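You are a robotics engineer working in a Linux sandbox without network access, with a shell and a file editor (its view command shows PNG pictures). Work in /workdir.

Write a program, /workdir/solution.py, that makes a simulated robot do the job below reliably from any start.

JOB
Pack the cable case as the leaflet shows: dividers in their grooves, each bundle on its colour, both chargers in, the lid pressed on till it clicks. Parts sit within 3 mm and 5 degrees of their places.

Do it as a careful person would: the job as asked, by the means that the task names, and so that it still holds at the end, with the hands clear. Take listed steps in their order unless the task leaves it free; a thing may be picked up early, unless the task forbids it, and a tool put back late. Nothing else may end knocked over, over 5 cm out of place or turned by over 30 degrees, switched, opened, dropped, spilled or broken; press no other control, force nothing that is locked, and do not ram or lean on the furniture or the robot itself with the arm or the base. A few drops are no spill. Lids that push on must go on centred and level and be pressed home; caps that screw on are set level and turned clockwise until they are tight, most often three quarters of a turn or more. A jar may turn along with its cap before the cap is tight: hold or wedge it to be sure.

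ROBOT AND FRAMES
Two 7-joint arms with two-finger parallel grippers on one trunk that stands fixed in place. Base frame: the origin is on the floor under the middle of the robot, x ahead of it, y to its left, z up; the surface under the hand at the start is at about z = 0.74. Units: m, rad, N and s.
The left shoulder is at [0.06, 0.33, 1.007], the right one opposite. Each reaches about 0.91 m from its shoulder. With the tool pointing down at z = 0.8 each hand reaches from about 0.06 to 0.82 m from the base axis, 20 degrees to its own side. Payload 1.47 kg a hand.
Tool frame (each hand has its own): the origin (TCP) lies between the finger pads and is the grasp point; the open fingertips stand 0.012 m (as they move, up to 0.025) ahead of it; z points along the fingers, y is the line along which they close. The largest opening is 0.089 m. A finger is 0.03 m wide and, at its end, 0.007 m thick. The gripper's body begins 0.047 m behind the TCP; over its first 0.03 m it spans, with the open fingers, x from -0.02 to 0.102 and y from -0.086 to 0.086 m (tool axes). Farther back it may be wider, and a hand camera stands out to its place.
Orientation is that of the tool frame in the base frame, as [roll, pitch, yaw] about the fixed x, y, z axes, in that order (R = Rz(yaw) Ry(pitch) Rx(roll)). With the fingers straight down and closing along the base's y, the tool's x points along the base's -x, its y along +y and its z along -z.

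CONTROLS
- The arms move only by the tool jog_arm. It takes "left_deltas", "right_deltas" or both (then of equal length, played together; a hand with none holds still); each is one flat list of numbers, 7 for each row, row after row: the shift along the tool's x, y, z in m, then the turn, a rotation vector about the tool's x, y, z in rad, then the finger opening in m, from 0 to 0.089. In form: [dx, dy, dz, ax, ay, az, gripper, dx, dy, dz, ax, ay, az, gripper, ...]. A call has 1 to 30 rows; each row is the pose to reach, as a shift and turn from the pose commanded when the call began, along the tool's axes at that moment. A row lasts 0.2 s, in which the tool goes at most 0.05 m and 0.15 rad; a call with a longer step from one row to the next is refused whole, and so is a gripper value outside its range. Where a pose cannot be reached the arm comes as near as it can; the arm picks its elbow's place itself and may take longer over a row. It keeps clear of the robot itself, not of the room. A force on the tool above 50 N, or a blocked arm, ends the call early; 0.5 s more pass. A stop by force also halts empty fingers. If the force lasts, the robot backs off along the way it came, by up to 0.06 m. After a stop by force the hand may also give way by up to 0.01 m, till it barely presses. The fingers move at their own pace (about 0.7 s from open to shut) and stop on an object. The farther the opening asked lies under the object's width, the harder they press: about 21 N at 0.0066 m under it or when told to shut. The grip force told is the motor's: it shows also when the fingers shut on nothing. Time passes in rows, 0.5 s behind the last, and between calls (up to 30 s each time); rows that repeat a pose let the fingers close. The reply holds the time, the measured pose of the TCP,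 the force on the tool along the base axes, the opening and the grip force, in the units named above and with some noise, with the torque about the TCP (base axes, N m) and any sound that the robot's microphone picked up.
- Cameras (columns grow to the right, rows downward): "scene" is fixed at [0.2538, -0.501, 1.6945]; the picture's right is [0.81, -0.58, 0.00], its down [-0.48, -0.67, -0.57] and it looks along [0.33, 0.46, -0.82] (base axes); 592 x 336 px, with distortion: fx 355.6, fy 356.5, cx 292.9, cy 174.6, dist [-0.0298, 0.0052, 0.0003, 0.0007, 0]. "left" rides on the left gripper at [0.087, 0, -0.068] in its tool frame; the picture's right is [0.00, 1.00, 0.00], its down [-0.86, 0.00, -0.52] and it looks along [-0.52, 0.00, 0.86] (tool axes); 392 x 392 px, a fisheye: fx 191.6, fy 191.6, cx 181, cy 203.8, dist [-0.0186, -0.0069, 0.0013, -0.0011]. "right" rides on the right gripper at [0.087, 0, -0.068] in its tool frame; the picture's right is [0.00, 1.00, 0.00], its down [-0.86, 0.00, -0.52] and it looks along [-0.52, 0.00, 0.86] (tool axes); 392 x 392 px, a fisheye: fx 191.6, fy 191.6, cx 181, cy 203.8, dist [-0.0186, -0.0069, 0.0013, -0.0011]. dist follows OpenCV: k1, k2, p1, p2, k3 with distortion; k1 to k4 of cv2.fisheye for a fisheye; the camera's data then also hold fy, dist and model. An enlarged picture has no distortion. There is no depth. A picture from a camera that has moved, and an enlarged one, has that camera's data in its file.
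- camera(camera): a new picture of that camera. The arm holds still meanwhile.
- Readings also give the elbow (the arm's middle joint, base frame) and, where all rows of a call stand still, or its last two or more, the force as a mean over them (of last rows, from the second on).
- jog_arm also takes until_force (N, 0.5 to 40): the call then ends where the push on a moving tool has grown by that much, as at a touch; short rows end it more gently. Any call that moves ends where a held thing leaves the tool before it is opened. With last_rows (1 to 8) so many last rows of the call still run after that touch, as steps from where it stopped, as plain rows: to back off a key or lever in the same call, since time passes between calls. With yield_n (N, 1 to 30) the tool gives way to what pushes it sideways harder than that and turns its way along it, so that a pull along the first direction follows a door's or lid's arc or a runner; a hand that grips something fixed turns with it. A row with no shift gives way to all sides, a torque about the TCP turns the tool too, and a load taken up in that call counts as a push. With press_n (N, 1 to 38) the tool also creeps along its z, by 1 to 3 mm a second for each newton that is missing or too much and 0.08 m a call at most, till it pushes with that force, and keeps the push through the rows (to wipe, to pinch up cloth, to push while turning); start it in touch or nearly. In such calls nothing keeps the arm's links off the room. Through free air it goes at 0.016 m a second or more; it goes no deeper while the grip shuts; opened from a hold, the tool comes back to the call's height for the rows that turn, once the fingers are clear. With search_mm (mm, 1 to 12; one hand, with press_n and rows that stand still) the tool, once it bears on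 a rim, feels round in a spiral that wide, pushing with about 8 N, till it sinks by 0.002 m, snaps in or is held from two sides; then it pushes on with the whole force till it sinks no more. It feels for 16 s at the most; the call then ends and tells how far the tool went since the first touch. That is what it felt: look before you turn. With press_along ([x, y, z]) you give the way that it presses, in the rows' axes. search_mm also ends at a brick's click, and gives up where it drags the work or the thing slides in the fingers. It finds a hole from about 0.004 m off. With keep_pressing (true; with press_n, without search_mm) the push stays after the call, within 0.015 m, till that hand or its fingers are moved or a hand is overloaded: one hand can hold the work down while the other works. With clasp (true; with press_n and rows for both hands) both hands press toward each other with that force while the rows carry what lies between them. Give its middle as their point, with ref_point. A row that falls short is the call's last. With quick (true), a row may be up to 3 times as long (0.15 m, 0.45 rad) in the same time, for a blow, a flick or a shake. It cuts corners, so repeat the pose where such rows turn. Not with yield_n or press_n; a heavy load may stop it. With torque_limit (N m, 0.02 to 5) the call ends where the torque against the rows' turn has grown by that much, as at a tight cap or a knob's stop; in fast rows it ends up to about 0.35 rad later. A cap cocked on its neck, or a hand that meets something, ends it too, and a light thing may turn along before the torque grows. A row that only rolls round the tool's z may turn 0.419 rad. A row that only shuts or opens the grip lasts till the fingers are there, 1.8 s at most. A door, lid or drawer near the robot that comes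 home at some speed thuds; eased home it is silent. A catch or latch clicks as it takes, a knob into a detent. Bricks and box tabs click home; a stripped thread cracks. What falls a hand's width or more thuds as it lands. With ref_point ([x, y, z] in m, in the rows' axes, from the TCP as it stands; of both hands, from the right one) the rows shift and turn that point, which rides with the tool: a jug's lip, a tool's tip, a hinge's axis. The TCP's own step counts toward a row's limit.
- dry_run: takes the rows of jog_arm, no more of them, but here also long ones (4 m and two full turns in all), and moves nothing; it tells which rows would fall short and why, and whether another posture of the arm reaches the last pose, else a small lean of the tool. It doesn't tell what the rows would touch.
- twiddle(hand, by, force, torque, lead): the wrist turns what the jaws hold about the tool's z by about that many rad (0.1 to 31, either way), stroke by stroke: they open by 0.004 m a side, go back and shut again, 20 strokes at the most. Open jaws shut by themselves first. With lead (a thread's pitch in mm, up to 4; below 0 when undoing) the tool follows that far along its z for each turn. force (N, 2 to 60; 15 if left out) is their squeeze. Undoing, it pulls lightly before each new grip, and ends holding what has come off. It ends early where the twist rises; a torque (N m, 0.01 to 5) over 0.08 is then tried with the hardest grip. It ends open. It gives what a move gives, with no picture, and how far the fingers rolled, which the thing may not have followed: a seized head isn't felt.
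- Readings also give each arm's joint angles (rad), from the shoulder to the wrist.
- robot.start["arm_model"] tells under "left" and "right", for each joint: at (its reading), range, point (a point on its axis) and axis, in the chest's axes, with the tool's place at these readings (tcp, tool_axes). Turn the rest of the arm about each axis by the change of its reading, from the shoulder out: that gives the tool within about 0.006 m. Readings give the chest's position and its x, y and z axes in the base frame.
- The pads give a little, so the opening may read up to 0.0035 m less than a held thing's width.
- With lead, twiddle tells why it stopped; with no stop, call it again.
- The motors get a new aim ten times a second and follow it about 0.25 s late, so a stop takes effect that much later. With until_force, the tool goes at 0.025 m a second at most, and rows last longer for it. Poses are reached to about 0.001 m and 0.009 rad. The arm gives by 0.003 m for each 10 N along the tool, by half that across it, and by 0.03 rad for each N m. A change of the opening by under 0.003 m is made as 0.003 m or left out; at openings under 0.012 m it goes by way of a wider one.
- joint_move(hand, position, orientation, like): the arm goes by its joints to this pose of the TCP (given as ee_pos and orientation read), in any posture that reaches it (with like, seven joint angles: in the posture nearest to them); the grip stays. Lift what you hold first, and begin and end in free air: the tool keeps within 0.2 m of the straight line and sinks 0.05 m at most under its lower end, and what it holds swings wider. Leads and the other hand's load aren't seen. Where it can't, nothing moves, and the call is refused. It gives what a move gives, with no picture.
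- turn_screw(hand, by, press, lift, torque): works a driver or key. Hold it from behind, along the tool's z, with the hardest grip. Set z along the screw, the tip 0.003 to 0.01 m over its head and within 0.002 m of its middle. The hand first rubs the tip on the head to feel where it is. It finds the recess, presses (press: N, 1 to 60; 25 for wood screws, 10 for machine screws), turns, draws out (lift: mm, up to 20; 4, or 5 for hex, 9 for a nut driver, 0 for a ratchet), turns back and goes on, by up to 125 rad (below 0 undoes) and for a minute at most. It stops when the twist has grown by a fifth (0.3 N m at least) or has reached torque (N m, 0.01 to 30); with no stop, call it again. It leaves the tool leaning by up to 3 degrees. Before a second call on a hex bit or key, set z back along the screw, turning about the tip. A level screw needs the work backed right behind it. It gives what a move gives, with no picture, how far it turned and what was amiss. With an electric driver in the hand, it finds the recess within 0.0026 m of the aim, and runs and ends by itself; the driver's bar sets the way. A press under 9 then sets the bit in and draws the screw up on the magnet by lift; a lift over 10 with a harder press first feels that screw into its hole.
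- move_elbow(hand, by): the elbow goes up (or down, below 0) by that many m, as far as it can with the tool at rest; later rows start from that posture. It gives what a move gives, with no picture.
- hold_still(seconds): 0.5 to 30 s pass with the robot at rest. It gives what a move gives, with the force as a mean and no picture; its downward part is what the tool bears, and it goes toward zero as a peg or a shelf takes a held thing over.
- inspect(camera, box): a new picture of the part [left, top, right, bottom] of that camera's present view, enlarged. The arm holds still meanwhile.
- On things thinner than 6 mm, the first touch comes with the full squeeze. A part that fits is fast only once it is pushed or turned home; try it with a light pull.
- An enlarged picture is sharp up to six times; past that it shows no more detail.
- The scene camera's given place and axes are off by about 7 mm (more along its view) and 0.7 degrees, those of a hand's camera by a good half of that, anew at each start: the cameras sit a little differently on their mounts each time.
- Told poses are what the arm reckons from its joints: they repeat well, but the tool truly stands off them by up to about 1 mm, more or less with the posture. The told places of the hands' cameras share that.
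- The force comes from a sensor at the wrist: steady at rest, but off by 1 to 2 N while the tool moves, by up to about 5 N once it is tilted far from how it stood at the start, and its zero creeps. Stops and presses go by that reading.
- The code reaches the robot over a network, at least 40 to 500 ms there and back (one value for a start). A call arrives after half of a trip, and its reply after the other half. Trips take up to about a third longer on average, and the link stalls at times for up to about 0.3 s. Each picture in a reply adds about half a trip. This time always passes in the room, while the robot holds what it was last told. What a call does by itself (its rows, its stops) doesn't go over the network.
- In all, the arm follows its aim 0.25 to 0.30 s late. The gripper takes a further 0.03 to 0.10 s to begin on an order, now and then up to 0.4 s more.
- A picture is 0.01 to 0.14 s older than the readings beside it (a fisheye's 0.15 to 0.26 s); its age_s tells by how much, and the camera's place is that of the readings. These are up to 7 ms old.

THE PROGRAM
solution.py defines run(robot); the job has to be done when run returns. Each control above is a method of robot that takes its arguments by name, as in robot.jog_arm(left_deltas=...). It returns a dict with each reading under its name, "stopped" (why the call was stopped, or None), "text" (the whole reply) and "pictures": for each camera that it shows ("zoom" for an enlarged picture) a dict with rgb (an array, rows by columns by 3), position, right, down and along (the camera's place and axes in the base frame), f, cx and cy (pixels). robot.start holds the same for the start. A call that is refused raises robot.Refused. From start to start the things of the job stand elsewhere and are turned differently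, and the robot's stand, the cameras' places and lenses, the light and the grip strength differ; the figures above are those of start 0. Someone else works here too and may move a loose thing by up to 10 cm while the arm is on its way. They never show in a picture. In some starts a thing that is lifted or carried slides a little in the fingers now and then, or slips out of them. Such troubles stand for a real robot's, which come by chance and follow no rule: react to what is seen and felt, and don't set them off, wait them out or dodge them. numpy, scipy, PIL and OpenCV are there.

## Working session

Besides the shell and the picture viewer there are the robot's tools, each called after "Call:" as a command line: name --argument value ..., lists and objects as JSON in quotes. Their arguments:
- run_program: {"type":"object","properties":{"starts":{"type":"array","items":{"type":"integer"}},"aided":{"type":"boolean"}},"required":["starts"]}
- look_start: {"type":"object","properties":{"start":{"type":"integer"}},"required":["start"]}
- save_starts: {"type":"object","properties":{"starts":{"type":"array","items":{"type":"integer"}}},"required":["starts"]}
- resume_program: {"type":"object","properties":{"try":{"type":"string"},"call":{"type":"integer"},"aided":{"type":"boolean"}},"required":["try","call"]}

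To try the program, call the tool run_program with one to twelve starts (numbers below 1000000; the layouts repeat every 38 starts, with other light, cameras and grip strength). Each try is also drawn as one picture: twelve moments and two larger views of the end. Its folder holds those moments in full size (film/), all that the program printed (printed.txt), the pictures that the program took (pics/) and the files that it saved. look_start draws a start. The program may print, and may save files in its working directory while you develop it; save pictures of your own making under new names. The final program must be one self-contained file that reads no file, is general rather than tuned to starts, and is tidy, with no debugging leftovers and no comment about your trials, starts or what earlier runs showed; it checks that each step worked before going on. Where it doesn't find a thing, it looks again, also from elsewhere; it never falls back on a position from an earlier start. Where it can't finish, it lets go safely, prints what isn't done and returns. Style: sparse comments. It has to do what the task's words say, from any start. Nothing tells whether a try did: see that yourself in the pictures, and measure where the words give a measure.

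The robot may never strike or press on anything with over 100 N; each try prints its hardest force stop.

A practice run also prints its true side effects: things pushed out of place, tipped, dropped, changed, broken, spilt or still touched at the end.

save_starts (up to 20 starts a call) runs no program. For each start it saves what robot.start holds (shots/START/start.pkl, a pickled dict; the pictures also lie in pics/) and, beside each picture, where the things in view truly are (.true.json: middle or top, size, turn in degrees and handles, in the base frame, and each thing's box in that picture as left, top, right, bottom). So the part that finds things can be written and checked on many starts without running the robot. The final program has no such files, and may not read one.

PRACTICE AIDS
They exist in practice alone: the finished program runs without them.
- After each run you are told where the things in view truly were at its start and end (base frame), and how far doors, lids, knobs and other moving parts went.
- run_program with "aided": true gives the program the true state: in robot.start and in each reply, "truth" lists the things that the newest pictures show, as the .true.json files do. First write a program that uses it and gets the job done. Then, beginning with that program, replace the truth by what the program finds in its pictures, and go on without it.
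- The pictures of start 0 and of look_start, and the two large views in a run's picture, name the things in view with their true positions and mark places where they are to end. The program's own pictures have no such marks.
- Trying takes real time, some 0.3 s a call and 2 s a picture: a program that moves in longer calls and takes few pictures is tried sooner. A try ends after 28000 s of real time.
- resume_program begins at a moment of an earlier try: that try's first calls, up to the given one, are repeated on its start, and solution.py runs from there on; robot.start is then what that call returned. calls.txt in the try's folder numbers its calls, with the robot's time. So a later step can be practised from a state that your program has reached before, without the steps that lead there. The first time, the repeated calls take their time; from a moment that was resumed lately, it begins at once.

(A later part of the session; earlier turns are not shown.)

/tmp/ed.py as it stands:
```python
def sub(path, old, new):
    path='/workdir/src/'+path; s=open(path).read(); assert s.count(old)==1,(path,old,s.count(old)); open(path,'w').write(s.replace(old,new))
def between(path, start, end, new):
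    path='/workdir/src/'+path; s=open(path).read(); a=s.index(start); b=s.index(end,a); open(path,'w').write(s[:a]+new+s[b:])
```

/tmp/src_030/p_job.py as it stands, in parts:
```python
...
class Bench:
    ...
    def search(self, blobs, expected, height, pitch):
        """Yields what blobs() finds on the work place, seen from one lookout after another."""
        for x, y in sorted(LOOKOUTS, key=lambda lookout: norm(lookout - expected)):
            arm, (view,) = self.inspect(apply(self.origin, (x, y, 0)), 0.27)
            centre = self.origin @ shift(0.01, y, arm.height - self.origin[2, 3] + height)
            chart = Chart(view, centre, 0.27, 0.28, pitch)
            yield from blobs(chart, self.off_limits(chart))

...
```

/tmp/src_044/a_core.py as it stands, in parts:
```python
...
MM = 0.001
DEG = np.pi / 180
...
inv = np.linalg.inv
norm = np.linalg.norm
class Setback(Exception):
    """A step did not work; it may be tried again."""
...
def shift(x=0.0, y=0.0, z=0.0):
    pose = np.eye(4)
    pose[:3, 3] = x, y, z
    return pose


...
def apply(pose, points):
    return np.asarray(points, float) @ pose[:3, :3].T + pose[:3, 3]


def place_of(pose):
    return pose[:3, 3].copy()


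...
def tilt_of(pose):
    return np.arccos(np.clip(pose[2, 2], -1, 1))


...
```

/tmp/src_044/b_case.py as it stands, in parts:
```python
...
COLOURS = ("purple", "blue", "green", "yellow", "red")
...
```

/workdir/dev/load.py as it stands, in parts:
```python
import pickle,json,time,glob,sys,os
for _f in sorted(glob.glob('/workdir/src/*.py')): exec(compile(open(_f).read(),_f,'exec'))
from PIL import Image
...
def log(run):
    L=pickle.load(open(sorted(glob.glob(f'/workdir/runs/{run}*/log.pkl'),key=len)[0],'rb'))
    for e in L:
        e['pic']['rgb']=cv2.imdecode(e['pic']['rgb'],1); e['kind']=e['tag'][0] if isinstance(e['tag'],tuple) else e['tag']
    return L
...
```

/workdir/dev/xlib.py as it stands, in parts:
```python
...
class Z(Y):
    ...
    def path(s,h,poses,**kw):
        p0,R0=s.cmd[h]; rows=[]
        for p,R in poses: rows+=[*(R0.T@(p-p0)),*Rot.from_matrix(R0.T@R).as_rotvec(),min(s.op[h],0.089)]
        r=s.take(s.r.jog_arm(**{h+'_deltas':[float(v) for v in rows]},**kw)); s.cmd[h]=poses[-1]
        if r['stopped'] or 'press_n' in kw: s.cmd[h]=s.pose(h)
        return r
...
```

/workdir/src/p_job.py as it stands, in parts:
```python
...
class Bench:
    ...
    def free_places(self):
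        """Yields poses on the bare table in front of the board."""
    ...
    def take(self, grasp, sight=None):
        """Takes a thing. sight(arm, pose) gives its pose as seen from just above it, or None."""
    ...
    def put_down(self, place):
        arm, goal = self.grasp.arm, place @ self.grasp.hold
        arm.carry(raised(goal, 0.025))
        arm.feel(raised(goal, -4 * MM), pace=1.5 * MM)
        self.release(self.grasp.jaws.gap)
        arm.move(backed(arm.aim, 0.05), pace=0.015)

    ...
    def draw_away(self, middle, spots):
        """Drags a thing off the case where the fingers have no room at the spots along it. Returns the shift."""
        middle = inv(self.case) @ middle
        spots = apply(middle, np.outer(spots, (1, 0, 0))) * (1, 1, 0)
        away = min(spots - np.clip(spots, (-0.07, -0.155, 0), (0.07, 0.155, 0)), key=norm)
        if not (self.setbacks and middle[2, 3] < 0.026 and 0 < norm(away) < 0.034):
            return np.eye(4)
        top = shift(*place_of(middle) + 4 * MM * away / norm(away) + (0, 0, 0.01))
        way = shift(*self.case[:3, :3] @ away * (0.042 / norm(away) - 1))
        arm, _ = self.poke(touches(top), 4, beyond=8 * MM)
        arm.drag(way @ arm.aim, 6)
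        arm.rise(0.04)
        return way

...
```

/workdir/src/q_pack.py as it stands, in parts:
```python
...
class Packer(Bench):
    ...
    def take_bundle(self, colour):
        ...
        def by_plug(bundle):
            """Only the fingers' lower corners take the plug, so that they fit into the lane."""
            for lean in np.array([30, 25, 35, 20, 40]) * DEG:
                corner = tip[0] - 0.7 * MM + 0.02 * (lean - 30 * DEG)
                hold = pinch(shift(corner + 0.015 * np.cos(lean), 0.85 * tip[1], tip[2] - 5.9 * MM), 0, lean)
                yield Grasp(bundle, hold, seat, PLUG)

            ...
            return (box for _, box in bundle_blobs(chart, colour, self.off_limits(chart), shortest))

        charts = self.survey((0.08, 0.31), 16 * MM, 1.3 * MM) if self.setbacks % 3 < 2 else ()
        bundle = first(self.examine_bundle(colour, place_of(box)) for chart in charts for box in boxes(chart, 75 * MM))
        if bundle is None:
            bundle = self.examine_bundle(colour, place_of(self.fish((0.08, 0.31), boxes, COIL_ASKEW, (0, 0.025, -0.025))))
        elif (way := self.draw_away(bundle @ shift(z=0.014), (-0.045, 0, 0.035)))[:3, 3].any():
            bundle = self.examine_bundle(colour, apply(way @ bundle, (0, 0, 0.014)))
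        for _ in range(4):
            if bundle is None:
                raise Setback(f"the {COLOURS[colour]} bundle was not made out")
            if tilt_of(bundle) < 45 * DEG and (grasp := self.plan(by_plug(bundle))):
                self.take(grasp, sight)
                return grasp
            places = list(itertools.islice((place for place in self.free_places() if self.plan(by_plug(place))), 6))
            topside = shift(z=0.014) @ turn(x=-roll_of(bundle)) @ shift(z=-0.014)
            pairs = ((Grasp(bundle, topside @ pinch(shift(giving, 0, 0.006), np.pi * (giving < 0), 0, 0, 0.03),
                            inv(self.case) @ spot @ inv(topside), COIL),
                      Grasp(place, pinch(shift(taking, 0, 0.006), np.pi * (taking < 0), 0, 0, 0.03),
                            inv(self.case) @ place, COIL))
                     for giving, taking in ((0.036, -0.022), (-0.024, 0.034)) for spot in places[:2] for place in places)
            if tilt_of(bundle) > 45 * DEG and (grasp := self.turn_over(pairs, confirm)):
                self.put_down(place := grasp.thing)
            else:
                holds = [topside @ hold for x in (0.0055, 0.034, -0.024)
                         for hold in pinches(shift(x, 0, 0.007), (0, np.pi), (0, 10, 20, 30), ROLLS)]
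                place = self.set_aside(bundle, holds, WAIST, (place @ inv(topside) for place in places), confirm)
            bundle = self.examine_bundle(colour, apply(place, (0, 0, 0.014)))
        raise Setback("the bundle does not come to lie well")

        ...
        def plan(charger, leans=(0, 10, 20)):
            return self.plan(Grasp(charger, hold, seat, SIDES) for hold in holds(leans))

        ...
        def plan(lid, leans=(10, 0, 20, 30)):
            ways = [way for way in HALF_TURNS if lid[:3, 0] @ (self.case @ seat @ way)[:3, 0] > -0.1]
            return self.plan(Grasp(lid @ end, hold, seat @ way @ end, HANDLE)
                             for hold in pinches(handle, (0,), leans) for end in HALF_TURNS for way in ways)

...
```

```bash
cd /workdir; cat /tmp/t47.py | head -30; cat dev/tr.sh; sed -n '/^215 /,/^445 /p' runs/050_start45/trace.txt | grep -v "'travel'\|'swing'\|'inspect'\|'hover'\|lies_in\|'rise'\|'poke', 'feel'" | cut -c1-170 | sed 's/  */ /g' | head -70
```

```text
exec(open('/workdir/dev/load.py').read())
run,lo,hi=sys.argv[1],int(sys.argv[2]),int(sys.argv[3]); keys=sys.argv[4].split(',')
ims=[]
for e in log(run):
    if lo<=e['n']<=hi and any(k in e['stack'] for k in keys):
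        im=lit(e['pic']['rgb']); im=cv2.resize(im,(300,int(300*im.shape[0]/im.shape[1])),interpolation=cv2.INTER_AREA)[:320]; ims.append(label(im,f"{e['n']} {[k for k in keys if k in e['stack']][-1]}"))
        if len(sys.argv)>5: print(e['n'],[((apply(inv(e['case']),t['centre'])*1000).round().astype(int).tolist(),int(t['yaw']),t['tilt']) for t in e['truth'] if sys.argv[5] in t['name']])
sheet(ims[:15],5)
#!/bin/bash
# tr.sh run from to
awk -v a=$2 -v b=$3 '/^[0-9]/{n=$1} n>=a && n<=b' $(ls -d /workdir/runs/$1 2>/dev/null || ls -d /workdir/runs/$1* | head -1)/trace.txt | sed -e "s/[\']//g" -e 's/stopped in row/row/' -e 's/ (\(left\|right\) hand)//' -e 's/\[[a-zA-Z_]*, \([a-z_]*\), \([a-z_]*\)\]/\1.\2/' | awk '/^[0-9]/{printf "\n%s",$0;next}{sub(/^ +(case |cable |travel )?/," | ");sub(/in tool /,"");printf "%s",$0}END{print ""}' | tr -s ' ' | cut -c1-200
233 t425.2 ['take_bundle', 'draw_away', 'drag'] left [-25.2 174.2 53.6] F[-1.0, 0.6, 4.8] el0.31,-0.0 op0.0 g21.3 
234 t427.8 ['take_bundle', 'draw_away', 'drag'] left [-25.5 201. 44.7] F[-0.8, -0.5, 2.2] el0.31,-0.0 op0.0 g21.6 
248 t446.0 ['take', 'move', 'play'] left [-71.7 180.3 86.5] F[-0.7, -0.6, 1.9] el0.33,0.2 op0.0209 g0.0 
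249 t450.2 ['take_bundle', 'take', 'feel'] left [-72.7 180.2 46.1] F[-0.8, -0.3, 2.1] el0.33,0.3 op0.0209 g0.0 
250 t451.5 ['take_bundle', 'take', 'grip'] left [-72.7 180.2 46. ] F[-0.8, -0.5, 2.0] el0.33,0.3 op0.0064 g28.0 
251 t452.9 ['take_bundle', 'take', 'grip'] left [-72.6 180.2 46. ] F[-0.7, -0.7, 2.1] el0.33,0.3 op0.0209 g0.0 
252 t455.9 ['recover', 'move', 'play'] left [-72.2 180.5 116.8] F[-0.8, -0.7, 1.7] el0.33,0.1 op0.0209 g0.0 
253 t457.2 ['recover', 'move', 'play'] right [-215.2 -370.5 232. ] F[0.6, 0.5, 0.6] el-0.33,-0.0 op0.0 g23.0 
261 t467.6 ['examine_lane', 'move', 'play'] left [-70.3 117.9 80.6] F[-0.4, 0.0, 0.8] el0.30,0.1 op0.0 g22.7 
305 t539.2 ['fish', 'draw_away', 'drag'] left [-26.2 176.5 53. ] F[-0.5, 0.3, 5.9] el0.30,-0.1 op0.0 g22.8 
306 t541.9 ['fish', 'draw_away', 'drag'] left [-24. 201.4 43.6] F[-0.7, -0.4, 0.9] el0.31,-0.1 op0.0 g23.0 
314 t553.5 ['take', 'move', 'play'] left [-18.1 197.1 79.7] F[0.1, 0.2, 0.5] el0.31,0.0 op0.0519 g0.1 
315 t557.5 ['set_aside', 'take', 'feel'] left [-18.3 197.4 48.4] F[-0.2, 0.6, 0.5] el0.30,0.0 op0.0519 g0.0 stopped in row 16 (left hand): TOUCH 
316 t558.9 ['take', 'move', 'play'] left [-18.4 197.2 49.3] F[0.2, 0.7, 0.6] el0.30,0.0 op0.0519 g0.1 
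317 t560.4 ['set_aside', 'take', 'grip'] left [-18.1 197.1 48.8] F[-0.3, 0.6, 0.3] el0.30,0.0 op0.0 g22.8 
318 t561.9 ['set_aside', 'take', 'grip'] left [-18.1 197. 48.9] F[-0.5, 0.5, 0.2] el0.30,0.0 op0.0519 g0.1 
319 t564.9 ['recover', 'move', 'play'] left [-18.6 197.4 117.3] F[-0.5, 0.6, 0.4] el0.31,0.0 op0.0519 g0.0 
320 t566.1 ['recover', 'move', 'play'] right [-216.5 -369.9 232. ] F[0.3, 0.4, -0.1] el-0.33,-0.0 op0.0 g22.7 
328 t579.2 ['examine_lane', 'move', 'play'] left [-70.7 117.9 80.9] F[-0.7, 0.5, 0.6] el0.30,0.1 op0.0 g21.9 
361 t636.5 ['take_bundle', 'draw_away', 'drag'] left [-26.8 182.2 53.2] F[0.1, -0.1, 6.1] el0.31,-0.1 op0.0 g21.7 
362 t639.2 ['take_bundle', 'draw_away', 'drag'] left [-27.9 201.9 46.1] F[-0.3, -0.7, 1.7] el0.31,-0.1 op0.0 g21.8 
376 t657.0 ['take', 'move', 'play'] left [-73.3 192.9 85.7] F[-0.6, -1.1, 1.7] el0.31,0.9 op0.0209 g0.0 
377 t661.0 ['take_bundle', 'take', 'feel'] left [-73.9 193.7 46. ] F[-0.8, -0.9, 1.6] el0.28,2.3 op0.0209 g0.0 
378 t662.3 ['take_bundle', 'take', 'grip'] left [-73.9 193.7 46.1] F[-0.5, -1.0, 1.7] el0.27,2.3 op0.0064 g28.0 
379 t663.5 ['take_bundle', 'take', 'grip'] left [-74. 193.7 46.1] F[-0.3, -0.8, 1.5] el0.27,2.3 op0.0209 g0.0 
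380 t666.9 ['recover', 'move', 'play'] left [-74.6 192.9 117. ] F[-0.5, -1.2, 1.3] el0.33,-0.1 op0.0209 g0.0 
381 t668.1 ['recover', 'move', 'play'] right [-215.4 -370.2 232.1] F[0.3, 0.6, 0.1] el-0.33,-0.0 op0.0 g22.7 
389 t680.0 ['examine_lane', 'move', 'play'] left [-70.5 117.7 80.6] F[-0.5, -0.2, 0.8] el0.30,-0.1 op0.0 g22.8 
422 t736.4 ['take_bundle', 'draw_away', 'drag'] left [-29.1 185.2 53.4] F[0.3, -1.0, 4.4] el0.31,0.0 op0.0 g22.2 
423 t739.1 ['take_bundle', 'draw_away', 'drag'] left [-30. 203. 48.3] F[-0.4, -0.4, 1.7] el0.32,0.0 op0.0 g22.3 
440 t760.5 ['take', 'move', 'play'] left [ 11.9 186.5 70.3] F[-0.1, 0.1, 0.4] el0.30,0.0 op0.0476 g0.0 
441 t762.8 ['turn_over', 'take', 'feel'] left [ 12.1 186.6 58.6] F[0.2, 0.8, 1.0] el0.30,0.0 op0.0476 g0.1 stopped in row 7 (left hand): TOUCH 
442 t764.1 ['take', 'move', 'play'] left [ 12.3 186.5 59.9] F[-0.1, 0.3, 0.6] el0.30,0.0 op0.0476 g0.0 
443 t765.4 ['take', 'move', 'play'] left [ 11.9 186.7 70.2] F[0.0, 0.2, 0.4] el0.30,0.0 op0.0476 g0.1 
444 t767.9 ['recover', 'move', 'play'] left [ 12.1 186.7 117.5] F[0.1, 0.3, 0.3] el0.30,0.0 op0.0476 g0.0 
445 t769.1 ['recover', 'move', 'play'] right [-216.3 -369.9 232. ] F[0.6, 0.5, 0.2] el-0.33,-0.0 op0.0 g22.7 
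```

```bash
cd /workdir; python3 /tmp/t47.py 050_start45 215 445 examine_bundle,sight,confirm,measure_lump,fish bundle 2>&1 | cut -c1-170
```

```text
222 [([-18, 171, 14], -1, 78), ([-14, 333, 13], -19, 0), ([22, 197, 13], 3, 0), ([27, 266, 13], 178, 0), ([169, 212, 13], 0, 0)]
226 [([-18, 171, 14], -1, 78), ([-14, 333, 13], -19, 0), ([22, 197, 13], 3, 0), ([27, 266, 13], 178, 0), ([169, 212, 13], 0, 0)]
239 [([-19, 171, 14], 0, 78), ([-14, 333, 13], -19, 0), ([24, 206, 13], -9, 0), ([27, 266, 13], 178, 0), ([169, 212, 13], 0, 0)]
243 [([-19, 171, 14], 0, 78), ([-14, 333, 13], -19, 0), ([24, 206, 13], -9, 0), ([27, 266, 13], 178, 0), ([169, 212, 13], 0, 0)]
247 [([-19, 171, 14], 0, 78), ([-14, 333, 13], -19, 0), ([24, 206, 13], -9, 0), ([27, 266, 13], 178, 0), ([169, 212, 13], 0, 0)]
280 [([-19, 172, 14], 0, 78), ([-14, 333, 13], -19, 0), ([24, 206, 13], -9, 0), ([27, 266, 13], 178, 0), ([169, 212, 13], 0, 0)]
283 [([-19, 172, 14], 0, 78), ([-14, 333, 13], -19, 0), ([24, 206, 13], -9, 0), ([27, 266, 13], 178, 0), ([169, 212, 13], 0, 0)]
287 [([-19, 172, 14], 0, 78), ([-14, 333, 13], -19, 0), ([24, 206, 13], -9, 0), ([27, 266, 13], 178, 0), ([169, 212, 13], 0, 0)]
291 [([-19, 172, 14], 0, 78), ([-14, 333, 13], -19, 0), ([24, 206, 13], -9, 0), ([27, 266, 13], 178, 0), ([169, 212, 13], 0, 0)]
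294 [([-19, 172, 14], 0, 78), ([-14, 333, 13], -19, 0), ([24, 206, 13], -9, 0), ([27, 266, 13], 178, 0), ([169, 212, 13], 0, 0)]
298 [([-19, 172, 14], 0, 78), ([-14, 333, 13], -19, 0), ([24, 206, 13], -9, 0), ([27, 266, 13], 178, 0), ([169, 212, 13], 0, 0)]
311 [([-20, 172, 14], 0, 78), ([-14, 333, 13], -19, 0), ([25, 208, 13], -11, 0), ([27, 266, 13], 178, 0), ([169, 212, 13], 0, 0)]
350 [([-20, 179, 14], -3, 78), ([-14, 333, 13], -19, 0), ([25, 216, 13], -24, 0), ([27, 266, 13], 178, 0), ([169, 212, 13], 0, 0)]
354 [([-20, 179, 14], -3, 78), ([-14, 333, 13], -19, 0), ([25, 216, 13], -24, 0), ([27, 266, 13], 178, 0), ([169, 212, 13], 0, 0)]
367 [([-21, 183, 14], -3, 78), ([-14, 333, 13], -19, 0), ([25, 216, 13], -24, 0), ([27, 266, 13], 178, 0), ([169, 212, 13], 0, 0)]
371 [([-21, 183, 14], -3, 78), ([-14, 333, 13], -19, 0), ([25, 216, 13], -24, 0), ([27, 266, 13], 178, 0), ([169, 212, 13], 0, 0)]
375 [([-21, 183, 14], -3, 78), ([-14, 333, 13], -19, 0), ([25, 216, 13], -24, 0), ([27, 266, 13], 178, 0), ([169, 212, 13], 0, 0)]
411 [([-21, 183, 14], -3, 78), ([-14, 333, 13], -19, 0), ([25, 216, 13], -24, 0), ([27, 266, 13], 178, 0), ([169, 212, 13], 0, 0)]
415 [([-21, 183, 14], -3, 78), ([-14, 333, 13], -19, 0), ([25, 216, 13], -24, 0), ([27, 266, 13], 178, 0), ([169, 212, 13], 0, 0)]
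428 [([-24, 191, 14], -4, 78), ([-14, 333, 13], -19, 0), ([25, 216, 13], -24, 0), ([27, 266, 13], 178, 0), ([169, 212, 13], 0, 0)]
432 [([-24, 191, 14], -4, 78), ([-14, 333, 13], -19, 0), ([25, 216, 13], -24, 0), ([27, 266, 13], 178, 0), ([169, 212, 13], 0, 0)]
439 [([-24, 191, 14], -4, 78), ([-14, 333, 13], -19, 0), ([25, 216, 13], -24, 0), ([27, 266, 13], 178, 0), ([169, 212, 13], 0, 0)]
```

View /tmp/a.png

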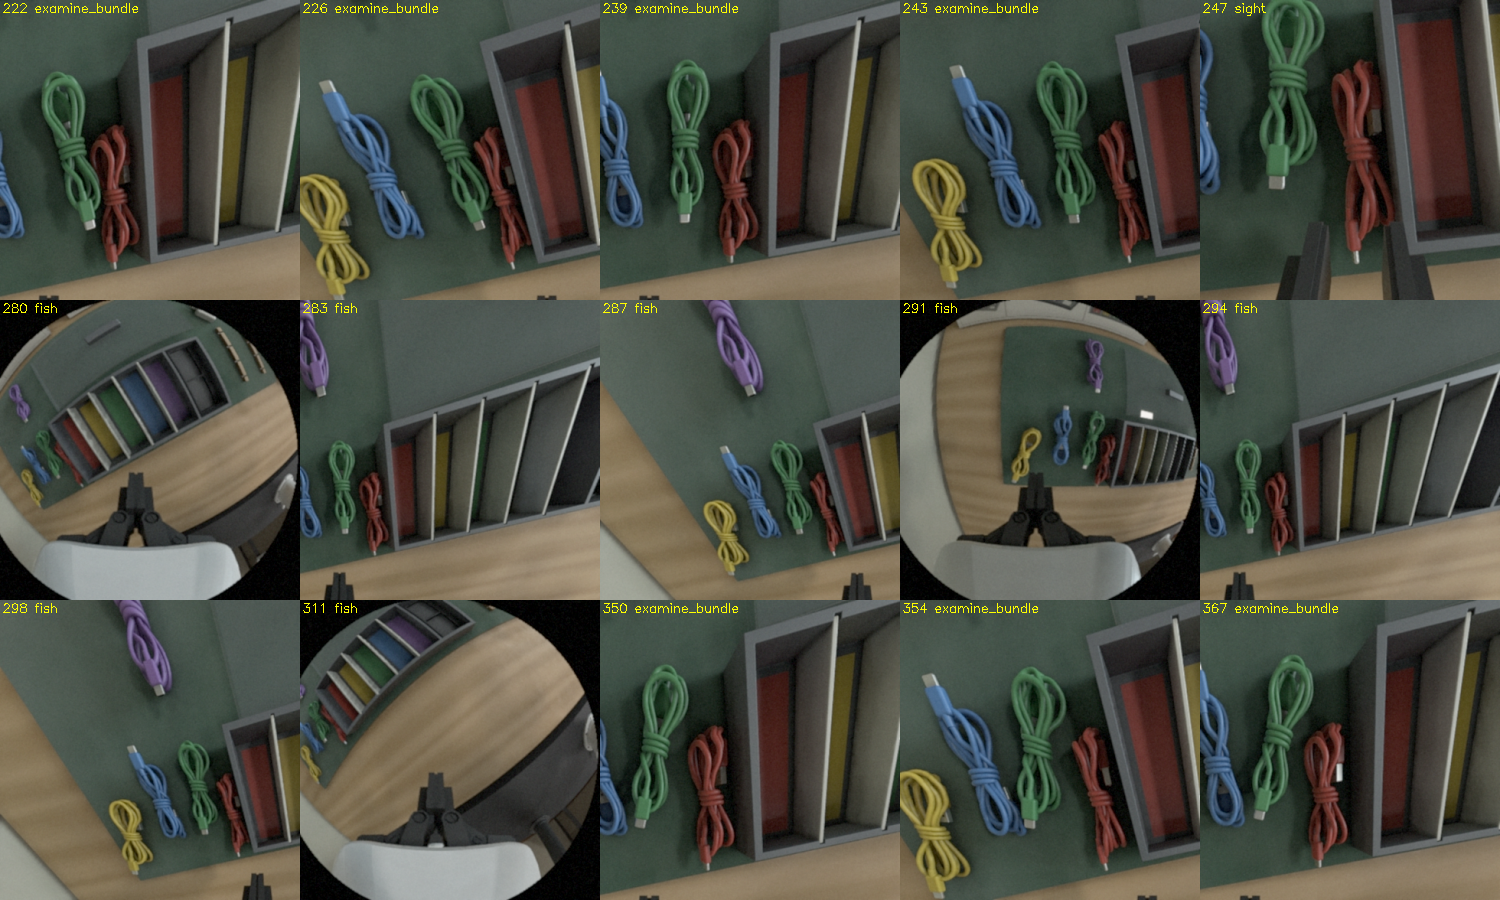

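```bash
cd /workdir; cat > /tmp/t70.py <<'EOF'
exec(open('/workdir/dev/load.py').read())
import glob,re
for d in sorted(glob.glob('/workdir/runs/049*')+glob.glob('/workdir/runs/050*')):
    run=d.split('/')[-1]; L=[e for e in log(run) if 'case' in e and e['truth']]
    T=[l for l in open(d+'/trace.txt') if "'draw_away', 'drag'" in l]
    for a,b in zip(T[::2],T[1::2]):
        n=int(a.split()[0]); pa,pb=[np.array(re.search(r'(left|right) \[(.*?)\]',l)[2].split(),float) for l in (a,b)]
        e0=[e for e in L if e['n']<n][-1]; e1=[e for e in L if e['n']>n][0]
        f=lambda e:min([((apply(inv(e0['case']),t['centre'])*1000).round(),int(t['yaw']),t['tilt']) for t in e['truth'] if 'bundle' in t['name']] or [(np.zeros(3),0,0)],key=lambda r:norm(r[0][:2]-pa[:2]))
        print(run,n,pa,pb,f(e0),f(e1))
EOF
python3 /tmp/t70.py
```

```text
049_start47 556 [ -2.7 187.3  47.9] [ -4.1 209.3  48. ] (array([  3., 184.,  13.]), -18, 0) (array([ -1., 209.,  13.]), -18, 0)
050_start45 233 [-25.2 174.2  53.6] [-25.5 201.   44.7] (array([-18., 171.,  14.]), -1, 78) (array([-19., 171.,  14.]), 0, 78)
050_start45 305 [-26.2 176.5  53. ] [-24.  201.4  43.6] (array([-19., 172.,  14.]), 0, 78) (array([-20., 172.,  14.]), 0, 78)
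050_start45 361 [-26.8 182.2  53.2] [-27.9 201.9  46.1] (array([-20., 179.,  14.]), -3, 78) (array([-21., 183.,  14.]), -3, 78)
050_start45 422 [-29.1 185.2  53.4] [-30.  203.   48.3] (array([-21., 183.,  14.]), -3, 78) (array([-24., 191.,  14.]), -4, 78)
```

```bash
cd /workdir; cat > /tmp/p4.py <<'EOF'
import sys; sys.path.insert(0,'/tmp')
from ed import *
sub('p_job.py', '''        top = shift(*place_of(middle) + 4 * MM * away / norm(away) + (0, 0, 0.01))
''', '''        top = shift(*place_of(middle) + away * max(0.017 / norm(away) - 1, 0) + (0, 0, 0.01))
''')
between('q_pack.py', '''        for _ in range(4):
            if bundle is None:''', '''        raise Setback("the bundle does not come to lie well")''', '''        for _ in range(4):
            if bundle is None:
                raise Setback(f"the {COLOURS[colour]} bundle was not made out")
            places = (place for place in self.free_places() if self.plan(by_plug(place)))
            if tilt_of(bundle) < 45 * DEG and (grasp := self.plan(by_plug(bundle))):
                self.take(grasp, sight)
                if self.width > PLUG_FLATS:
                    return grasp
                self.put_down(place := spare)
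''' .replace('''            places = (place for place in self.free_places() if self.plan(by_plug(place)))
''', '') + '''@@@''')
EOF
sed -n '/def take_bundle/,/def lower_bundle/p' src/q_pack.py
```

```text
    def take_bundle(self, colour):
        seat, tip = shift(0, LANES[colour], FLOOR), TIPS[colour]

        def by_plug(bundle):
            """Only the fingers' lower corners take the plug, so that they fit into the lane."""
            for lean in np.array([30, 25, 35, 20, 40]) * DEG:
                corner = tip[0] - 0.7 * MM + 0.02 * (lean - 30 * DEG)
                hold = pinch(shift(corner + 0.015 * np.cos(lean), 0.85 * tip[1], tip[2] - 5.9 * MM), 0, lean)
                yield Grasp(bundle, hold, seat, PLUG)

        def sight(arm, pose):
            points = apply(pose, [tip, FAR[colour], (0, 0, 0.014)])
            view = arm.look(points[2], 0.072)
            if (trace := trace_bundle(view, colour, points[2], self.off_limits)) is None:
                return None
            seen = bundle_pose(colour, at_height(view, trace[0], points[0, 2]), at_height(view, trace[2], points[1, 2]), pose)
            return seen if distance(seen, pose) < 6 * MM else None

        def confirm(arm, pose):
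            centre = apply(pose, (0, 0, 0.014))
            chart = Chart(arm.look(centre, 0.072), shift(*centre), 0.1, 0.1, 0.7 * MM)
            return first(pose for _, box in bundle_blobs(chart, colour, self.off_limits(chart))
                         if distance(box, chart.pose) < 0.011 and abs(box[:3, 0] @ pose[:3, 0]) > 0.97)

        def boxes(chart, shortest=35 * MM):
            return (box for _, box in bundle_blobs(chart, colour, self.off_limits(chart), shortest))

        charts = self.survey((0.08, 0.31), 16 * MM, 1.3 * MM) if self.setbacks % 3 < 2 else ()
        bundle = first(self.examine_bundle(colour, place_of(box)) for chart in charts for box in boxes(chart, 75 * MM))
        if bundle is None:
            bundle = self.examine_bundle(colour, place_of(self.fish((0.08, 0.31), boxes, COIL_ASKEW, (0, 0.025, -0.025))))
        elif (way := self.draw_away(bundle @ shift(z=0.014), (-0.045, 0, 0.035)))[:3, 3].any():
            bundle = self.examine_bundle(colour, apply(way @ bundle, (0, 0, 0.014)))
        for _ in range(4):
            if bundle is None:
                raise Setback(f"the {COLOURS[colour]} bundle was not made out")
            if tilt_of(bundle) < 45 * DEG and (grasp := self.plan(by_plug(bundle))):
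                self.take(grasp, sight)
                return grasp
            places = list(itertools.islice((place for place in self.free_places() if self.plan(by_plug(place))), 6))
            topside = shift(z=0.014) @ turn(x=-roll_of(bundle)) @ shift(z=-0.014)
            pairs = ((Grasp(bundle, topside @ pinch(shift(giving, 0, 0.006), np.pi * (giving < 0), 0, 0, 0.03),
                            inv(self.case) @ spot @ inv(topside), COIL),
                      Grasp(place, pinch(shift(taking, 0, 0.006), np.pi * (taking < 0), 0, 0, 0.03),
                            inv(self.case) @ place, COIL))
                     for giving, taking in ((0.036, -0.022), (-0.024, 0.034)) for spot in places[:2] for place in places)
            if tilt_of(bundle) > 45 * DEG and (grasp := self.turn_over(pairs, confirm)):
                self.put_down(place := grasp.thing)
            else:
                holds = [topside @ hold for x in (0.0055, 0.034, -0.024)
                         for hold in pinches(shift(x, 0, 0.007), (0, np.pi), (0, 10, 20, 30), ROLLS)]
                place = self.set_aside(bundle, holds, WAIST, (place @ inv(topside) for place in places), confirm)
            bundle = self.examine_bundle(colour, apply(place, (0, 0, 0.014)))
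        raise Setback("the bundle does not come to lie well")

    def lower_bundle(self, grasp, colour):
```

```bash
cd /workdir; python3 - <<'EOF'
import sys,re; sys.path.insert(0,'/tmp')
from ed import *
sub('p_job.py', '''        top = shift(*place_of(middle) + 4 * MM * away / norm(away) + (0, 0, 0.01))
''', '''        top = shift(*place_of(middle) + away * max(0.017 / norm(away) - 1, 0) + (0, 0, 0.01))
''')
for f in ('p_job.py','q_pack.py'):
    s=open('/workdir/src/'+f).read(); s=re.sub(r'\n +note\(.*\)(?=\n)','',s); open('/workdir/src/'+f,'w').write(s)
EOF
./build.sh; grep -n "note(" solution.py | head; python3 -m pyflakes solution.py 2>&1 | head; awk 'length>120{print FILENAME":"FNR": "length}' src/*.py; python3 - <<'EOF'
import re,ast
s=open('/workdir/solution.py').read(); t=ast.parse(s); names=set()
for n in ast.walk(t):
    if isinstance(n,(ast.FunctionDef,ast.ClassDef)): names.add(n.name)
    if isinstance(n,(ast.Import,ast.ImportFrom)): names|={a.asname or a.name for a in n.names}
    if isinstance(n,ast.Attribute) and isinstance(n.ctx,ast.Store): names.add(n.attr)
    if isinstance(n,ast.Name) and isinstance(n.ctx,ast.Store): names.add(n.id)
    if isinstance(n,ast.arg): names.add(n.arg)
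print([n for n in names if len(re.findall(r'\b'+n+r'\b',s))<2])
EOF
ls runs/043_start38; cat src/b_case.py src/c_divider.py src/f_lid.py src/z_run.py
```

```text
1996 solution.py
888:        self.note(start)
897:    def note(self, reply):
955:            self.note(self.robot.jog_arm(**{self.side + "_deltas": np.ravel(rows).tolist()}, **options))
970:        self.note({**self.robot.hold_still(seconds=1), "stopped": self.reply["stopped"], "text": self.reply["text"]})
1011:            self.note(self.robot.joint_move(hand=self.side, position=place_of(goal).tolist(), like=angles.tolist(),
python3.13: No module named pyflakes
src/a_core.py:252: 122
src/b_case.py:100: 121
src/d_bundle.py:110: 137
src/q_pack.py:170: 126
src/q_pack.py:185: 122
src/q_pack.py:200: 121
src/q_pack.py:328: 122
src/q_pack.py:350: 122
[]
calls.txt
film
film.png
log.pkl
pics
printed.txt
solution.py
trace.txt


# The case. Its origin is the middle of its underside; y runs from the charger bay to the red lane.

COLOURS = ("purple", "blue", "green", "yellow", "red")
HUES = ((272, 28), (212, 18), (128, 26), (52, 11), (4, 14))
CONTRASTS = np.array([(0.3, -1, 0.7), (-1, 0.1, 0.9), (-0.7, 1, -0.3), (0.55, 0.45, -1), (1, -0.5, -0.5)])
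BLUISH, WHITISH = np.array([(-0.3, 0.1, 1.0), (0.4, 0.2, 0.5)])
FLOOR, RIM = 4 * MM, 36 * MM
LANES = (-57.9 + 46 * np.arange(5)) * MM
GROOVES = (-35.1 + 46 * np.arange(4)) * MM
BAY, CROSS_WALLS = -116.3 * MM, np.array([-152, -81.5, 152]) * MM
PATCH_EDGES = np.vstack([
    loop(rectangle(-58 * MM, 58 * MM, y - 16 * MM, y + 16 * MM, FLOOR), weights, 7 * MM)
    for y, weights in zip(LANES, CONTRASTS)
])
OUTER_EDGES = loop(rectangle(-70, 70, -155, 155, 36) * MM, BLUISH, 5 * MM)
INNER_EDGES = np.vstack([
    loop(rectangle(-64, 64, y0, y1, 36)[::-1] * MM, BLUISH, 5 * MM) for y0, y1 in ((-149, -83.6), (-79.5, 149))
])


def colour_mask(rgb, colour):
    hue, saturation, value = cv2.split(cv2.cvtColor(rgb / 255, cv2.COLOR_RGB2HSV))
    middle, width = HUES[colour]
    least = (0.2, 0.36, 0.38, 0.5, 0.4)[colour]
    return (np.abs((hue - middle + 180) % 360 - 180) < width) & (saturation > least) & (value > 0.07)


def whiteness(rgb):
    return np.maximum(2 * rgb.min(-1) - rgb.max(-1), 0)


def is_wood(rgb):
    red, green, blue = np.moveaxis(rgb, -1, 0)
    return (red > green) & (green > 1.15 * blue) & (blue > 0.35 * red)


def case_outline(grooves=(), patches=True):
    """The edges of the case with dividers in these grooves."""
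    def outline(view, pose):
        eye = apply(inv(pose), view.eye)
        facing = np.cross(INNER_EDGES[:, 3:6], eye - INNER_EDGES[:, :3])[:, 2] < -8 * MM
        edges = [OUTER_EDGES, INNER_EDGES[facing]]
        for y in GROOVES[list(grooves)]:
            far = np.sign(y - eye[1])
            edges.append(edge(*[(x * far, y + 1.9 * MM * far, RIM) for x in (0.06, -0.06)], WHITISH, 5 * MM))
        if patches:
            floor = PATCH_EDGES[:, :3]
            mouth = floor + (eye - floor) * (RIM - FLOOR) / (eye[2] - FLOOR)
            clear = (np.abs(mouth[:, 0]) < 62 * MM) & (mouth[:, 1] > -78 * MM) & (mouth[:, 1] < 147 * MM)
            for y in GROOVES[list(grooves)]:
                clear &= (floor[:, 1] - y) * (mouth[:, 1] - y) > 3.5 * MM * np.abs(floor[:, 1] - y)
            edges.append(PATCH_EDGES[clear])
        return np.vstack(edges)

    return outline


def spot_case(view, height):
    """The case's rough pose from its row of five colours, or None."""
    chart = Chart(view, shift(0.55, 0, height + FLOOR), 0.4, 0.65, 4 * MM)
    maps = [cv2.blur(np.float32(colour_mask(chart.rgb, k) & chart.seen), (5, 5)) for k in range(5)]
    best = 0, None
    for yaw in np.arange(0, 360, 4) * DEG:
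        score = 0
        for share, y in zip(maps, LANES):
            total = 0
            for x in (-0.044, -0.015, 0.015, 0.044):
                rows, columns, _ = apply(turn(z=yaw), (x, y, 0)) / chart.pitch
                total = total + cv2.warpAffine(share, np.float32([[1, 0, -columns], [0, 1, -rows]]), share.shape[::-1])
            score = score + np.sqrt(total / 4) / 5
        if score.max() > best[0]:
            x, y, _ = chart.points[score >= score.max() - 1e-3].mean(0)
            best = score.max(), level((x, y, height), yaw)
    return best[1] if best[0] > 0.62 else None


def lanes_agree(view, pose):
    votes = []
    for colour, y in enumerate(LANES):
        points = apply(pose, [(x, y + side, 0.018) for x in np.linspace(-0.04, 0.04, 9) for side in (-0.007, 0.007)])
        points = points[view.sees(points)]
        if len(points) > 8:
            votes.append(np.argmax(CONTRASTS @ view.sample(view.project(points)[None])[0].mean(0)) == colour)
    return 2 * sum(votes) >= len(votes)


def fit_case(view, pose, outline, reach):
    """The case's pose near a guess, or None."""
    found = refine(view, pose, outline, reach, LYING, 0.4)
    if found is None or not lanes_agree(view, found):
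        return None
    return level((*found[:2, 3], pose[2, 3]), yaw_of(found))


def over_case(chart, case):
    """The cells of a chart in which the case is seen."""
    return np.any([
        (np.abs(apply(inv(case), at_height(chart.view, chart.points, case[2, 3] + z))[..., :2]) < (0.072, 0.157)).all(-1)
        for z in (RIM, RIM / 2, 0)
    ], axis=0)


# A divider. Its origin is the middle of its lower edge; x runs along it.

DIVIDER_END, DIVIDER_TOP = 66.5 * MM, 31 * MM
DIVIDER = corners((-DIVIDER_END - 0.2 * MM, -1.7 * MM, 0), (DIVIDER_END + 0.2 * MM, 1.7 * MM, DIVIDER_TOP))
# Seen as a plate, its origin is its middle and z stands on its face. UPRIGHTS lead from there to either edge.
PLATE = corners(*np.outer((-1, 1), (DIVIDER_END + 0.2 * MM, DIVIDER_TOP / 2, 1.7 * MM)))
UPRIGHTS = [turn(x=way * np.pi / 2) @ shift(z=-DIVIDER_TOP / 2) for way in (1, -1)]


def plate_outline(view, pose):
    return silhouette(view, pose, PLATE, BLUISH, 2 * MM)


def divider_outline(view, pose):
    return silhouette(view, pose, DIVIDER, BLUISH, 1.3 * MM)


def strips(chart, blob):
    """Yields the poses of the divider-sized rectangles that a patch fills."""
    every = round(2 * MM / chart.pitch)
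    x, y = np.mgrid[-44:45, -44:45] * every * chart.pitch
    image, masks = np.float32(blob[::every, ::every]), {}
    for yaw in np.arange(0, 180, 3) * DEG:
        along, across = np.abs(x * np.cos(yaw) + y * np.sin(yaw)), np.abs(y * np.cos(yaw) - x * np.sin(yaw))
        inside, around = ((along < 0.064 + band) & (across < 0.014 + band) for band in (0, 0.008))
        masks[yaw] = (1.6 * inside - 0.6 * around) / inside.sum()
    for _ in range(3):
        scores = {yaw: cv2.filter2D(image, -1, mask, borderType=cv2.BORDER_CONSTANT) for yaw, mask in masks.items()}
        yaw, score = max(scores.items(), key=lambda item: item[1].max())
        if score.max() < 0.55:
            return
        middle = chart.points[::every, ::every][score > score.max() - 0.01].mean(0)
        yield (pose := level(middle, yaw_of(chart.pose) + yaw))
        image[chart.within(pose, 0.05, 0.016)[::every, ::every]] *= 0.4


def divider_blobs(chart, ignore):
    """The boxes round the long white patches of a chart; patches that run together are told apart."""
    white = whiteness(chart.rgb) * (chart.seen & ~ignore)
    bright = cv2.dilate(white, np.ones((round(36 * MM / chart.pitch) | 1,) * 2))
    ridge = white - cv2.morphologyEx(white, cv2.MORPH_OPEN, np.ones((round(50 * MM / chart.pitch) | 1,) * 2))
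    for blob in chart.blobs((white > 0.62 * bright) & (ridge > 0.5 * chart.view.rgb.mean()), 200e-6):
        pose, length, width = chart.box(blob)
        if 108 * MM < length < 160 * MM and width < min(38 * MM, 1.7 * blob.sum() * chart.pitch**2 / length):
            yield pose, length, width
        elif chart.clean(blob, 0, 18 * MM).sum() * chart.pitch**2 > 2200e-6:
            yield from ((pose, 2 * DIVIDER_END, DIVIDER_TOP) for pose in strips(chart, blob))


def is_wall(pose, cross_walls, leeway):
    """Whether a long thing at a pose in the case's frame is one of its walls."""
    (along_x, x), (along_y, y) = pose[:2, ::3]
    if abs(along_x) > 0.996:
        return abs(x) < 0.02 and np.abs(y - cross_walls).min() < leeway
    return abs(along_y) > 0.996 and abs(abs(x) - 0.065) < leeway and abs(y) < 0.11


def standing_dividers(chart, blobs):
    """The poses of the standing dividers among the blobs of a chart drawn at the height of their tops."""
    for pose, length, width in blobs:
        if 122 * MM < length < 150 * MM and width < 22 * MM:
            away = -np.sign(apply(inv(pose), chart.view.eye)[1])
            yield pose @ shift(0, away * max(width / 2 - 2.5 * MM, 0), -DIVIDER_TOP)


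def upright_of(divider):
    """The one of the UPRIGHTS that leads to this divider's pose from a plate that faces up."""
    return UPRIGHTS[int(divider[2, 1] < 0)]


def measure_divider(views, box, ignore):
    """The pose of a divider that stands or lies anyhow, from two views across a box near it, or None."""
    ends = []
    for view in views:
        chart = Chart(view, box, 0.11, 0.08, 0.8 * MM)
        blobs = (blob for blob in divider_blobs(chart, ignore(chart)) if abs(blob[0][:3, 0] @ box[:3, 0]) > 0.95)
        if (blob := min(blobs, key=lambda blob: distance(blob[0], box), default=None)) is None:
            return None
        ends.append(apply(blob[0], np.outer((-0.5, 0.5), (blob[1], 0, 0))))
    if np.diff(ends[0], axis=0)[0] @ np.diff(ends[1], axis=0)[0] < 0:
        ends[1] = ends[1][::-1]
    first, last = (crossing(views, points)[0] for points in zip(*ends))
    middle = sighting(first, last) @ shift(norm(last - first) / 2)
    guesses = [middle @ turn(x=roll * DEG) for roll in (0, 25, -25, 50, -50, 90)]
    guesses += [raised(middle @ turn(x=roll * DEG), -0.012) for roll in (70, 90, 110)]
    spread, reaches = (4 * MM, 4 * MM, 4 * MM, 0.25, 0.06, 0.06), np.array([5, 4, 3, 2, 1.5, 1, 0.8]) * MM
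    plate, _, share = max((fit(views, guess, plate_outline, spread, reaches) for guess in guesses), key=lambda r: r[2])
    if abs(np.sin(roll_of(plate))) < 0.15:
        plate = plate @ turn(x=-roll_of(plate))
    return min((plate @ upright for upright in UPRIGHTS), key=tilt_of) if share > 0.5 else None


def sight_divider(view, pose, reach):
    """A standing divider's pose from its top, seen from just above, or None. The end at +x sets its x."""
    chart = Chart(view, pose @ shift(z=DIVIDER_TOP), DIVIDER_END - reach, reach, 0.25 * MM)
    white = whiteness(chart.rgb) * chart.seen
    ridge = white - cv2.morphologyEx(white, cv2.MORPH_OPEN, np.ones((1, 41)))
    rows = (ridge.max(1) > 0.25 * view.rgb.mean()) & (chart.x[:, 0] > 0.015)
    if rows.sum() < 60:
        return None
    weights = np.clip(ridge / ridge.max(1, keepdims=True).clip(1) - 0.4, 0, 0.2)[rows]
    slope, side, _, _ = theilslopes((weights * chart.y[rows]).sum(1) / weights.sum(1), chart.x[rows, 0], method="joint")
    pose = pose @ level((0, side, 0), slope)
    chart = Chart(view, pose @ shift(DIVIDER_END - 5 * MM, 0, DIVIDER_TOP), reach + 5 * MM, 0.9 * MM, 0.1 * MM)
    profile = gaussian_filter1d(whiteness(chart.rgb).mean(1), 2)
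    fall = np.argmax(profile < 0.72 * np.minimum(profile[:30].mean(), np.roll(profile, 25)))
    if fall < 30 or abs(slope) > 0.15:
        return None
    end = fall - 10 + np.argmin(np.gradient(profile)[fall - 10:fall + 10])
    return pose @ shift(chart.x[end, 0] - 5 * MM)


# The lid. Its origin is the middle of its lower edge; its handle runs along x.

LID_HALF, LID_TOP = np.array([158.5, 73.5]) * MM, 11.5 * MM
LID = corners((*-LID_HALF, 0), (*LID_HALF, LID_TOP))
LID_PLATE = np.mgrid[-1:1:22j, -1:1:11j, :1].reshape(3, -1).T * (*LID_HALF, 0)
SLOPES = np.mgrid[-0.24:0.24:17j, -0.45:0.45:31j].reshape(2, -1).T


def lid_outline(view, pose):
    return silhouette(view, pose, LID, BLUISH, 5 * MM)


def lid_ends(view, pose):
    edges = lid_outline(view, pose)
    return edges[np.abs(edges[:, 4]) > 0.7]


def resting(flat, case):
    """The pose in which the lid comes to rest over a place: on the board, on the case or leaning on it."""
    on_case = (np.abs(apply(inv(case) @ flat, LID_PLATE)[:, :2]) < (0.07, 0.155)).all(1)
    heights = ((RIM - 2 * MM) * on_case - SLOPES @ LID_PLATE[:, :2].T).max(1)
    lengthwise, crosswise = np.arctan(SLOPES[heights.argmin()])
    return raised(flat, case[2, 3] + heights.min() - flat[2, 3]) @ turn(x=crosswise, y=-lengthwise)


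def greyness(rgb):
    return whiteness(rgb) / (rgb.max(-1) + 1)


def haze_sinks(chart, ignore):
    """A map whose sum over a patch tells along how many metres of its outline the board turns greyer."""
    blur = 2 * MM / chart.pitch
    slopes = np.array(np.gradient(greyness(cv2.GaussianBlur(chart.rgb, (0, 0), blur)))) / chart.pitch
    usable = chart.seen & ~ignore & binary_erosion(~chart.clean(is_wood(chart.rgb), 8 * MM, 4 * MM), iterations=2)
    down, right = binary_erosion(usable, iterations=2) * np.tanh(slopes / 20) * chart.pitch
    return -cv2.GaussianBlur(np.gradient(down, axis=0) + np.gradient(right, axis=1), (0, 0), blur)


def is_veiled(view, case):
    """Whether the lanes' colours look washed out, as they do under the lid."""
    eye = apply(inv(case), view.eye)
    points = apply(case, [(x, y, 0.018) for x in np.linspace(-0.045, 0.045, 16) for y in LANES])
    points = points[view.sees(points) & np.tile(np.abs(LANES - eye[1]) < 0.45 * eye[2], 16)]
    return len(points) > 24 and np.median(greyness(view.sample(view.project(points)[None]))) > 0.33


def spot_lid(chart, ignore, case):
    """The lid's pose from the haze that it casts on the board and on the case, or None."""
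    def evidence(pose):
        return sinks[chart.covered_by(apply(pose, LID))].sum()

    def best_near(pose, pitches, score):
        for pitch in pitches:
            pose = max((resting(level(place_of(pose) + (x, y, 0), yaw_of(pose) + swing / 0.2), case)
                        for x, y, swing in itertools.product(np.arange(-4, 5) * pitch, repeat=3)), key=score)
        return pose

    sinks, guesses = haze_sinks(chart, ignore), []
    for yaw in np.arange(0, 180, 2) * DEG:
        patch = np.float32(chart.within(chart.pose @ turn(z=yaw), *LID_HALF))
        sums = cv2.filter2D(sinks, -1, patch, borderType=cv2.BORDER_CONSTANT)
        guesses.append((sums.max(), level(chart.points.reshape(-1, 3)[sums.argmax()], yaw_of(chart.pose) + yaw)))
    pose = best_near(max(guesses, key=lambda guess: guess[0])[1], (6 * MM, 1.5 * MM), evidence)
    if evidence(pose) > 0.2:
        return pose
    if is_veiled(chart.view, case):
        shut = apply(case @ turn(z=np.pi / 2), LID)[:, :2]
        return best_near(case @ turn(z=np.pi / 2), (8 * MM, 2 * MM),
                         lambda pose: evidence(pose) - 2 * norm(apply(pose, LID)[:, :2] - shut, axis=1).mean())
    return None


def run(robot):
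    Packer(robot).pack()
```

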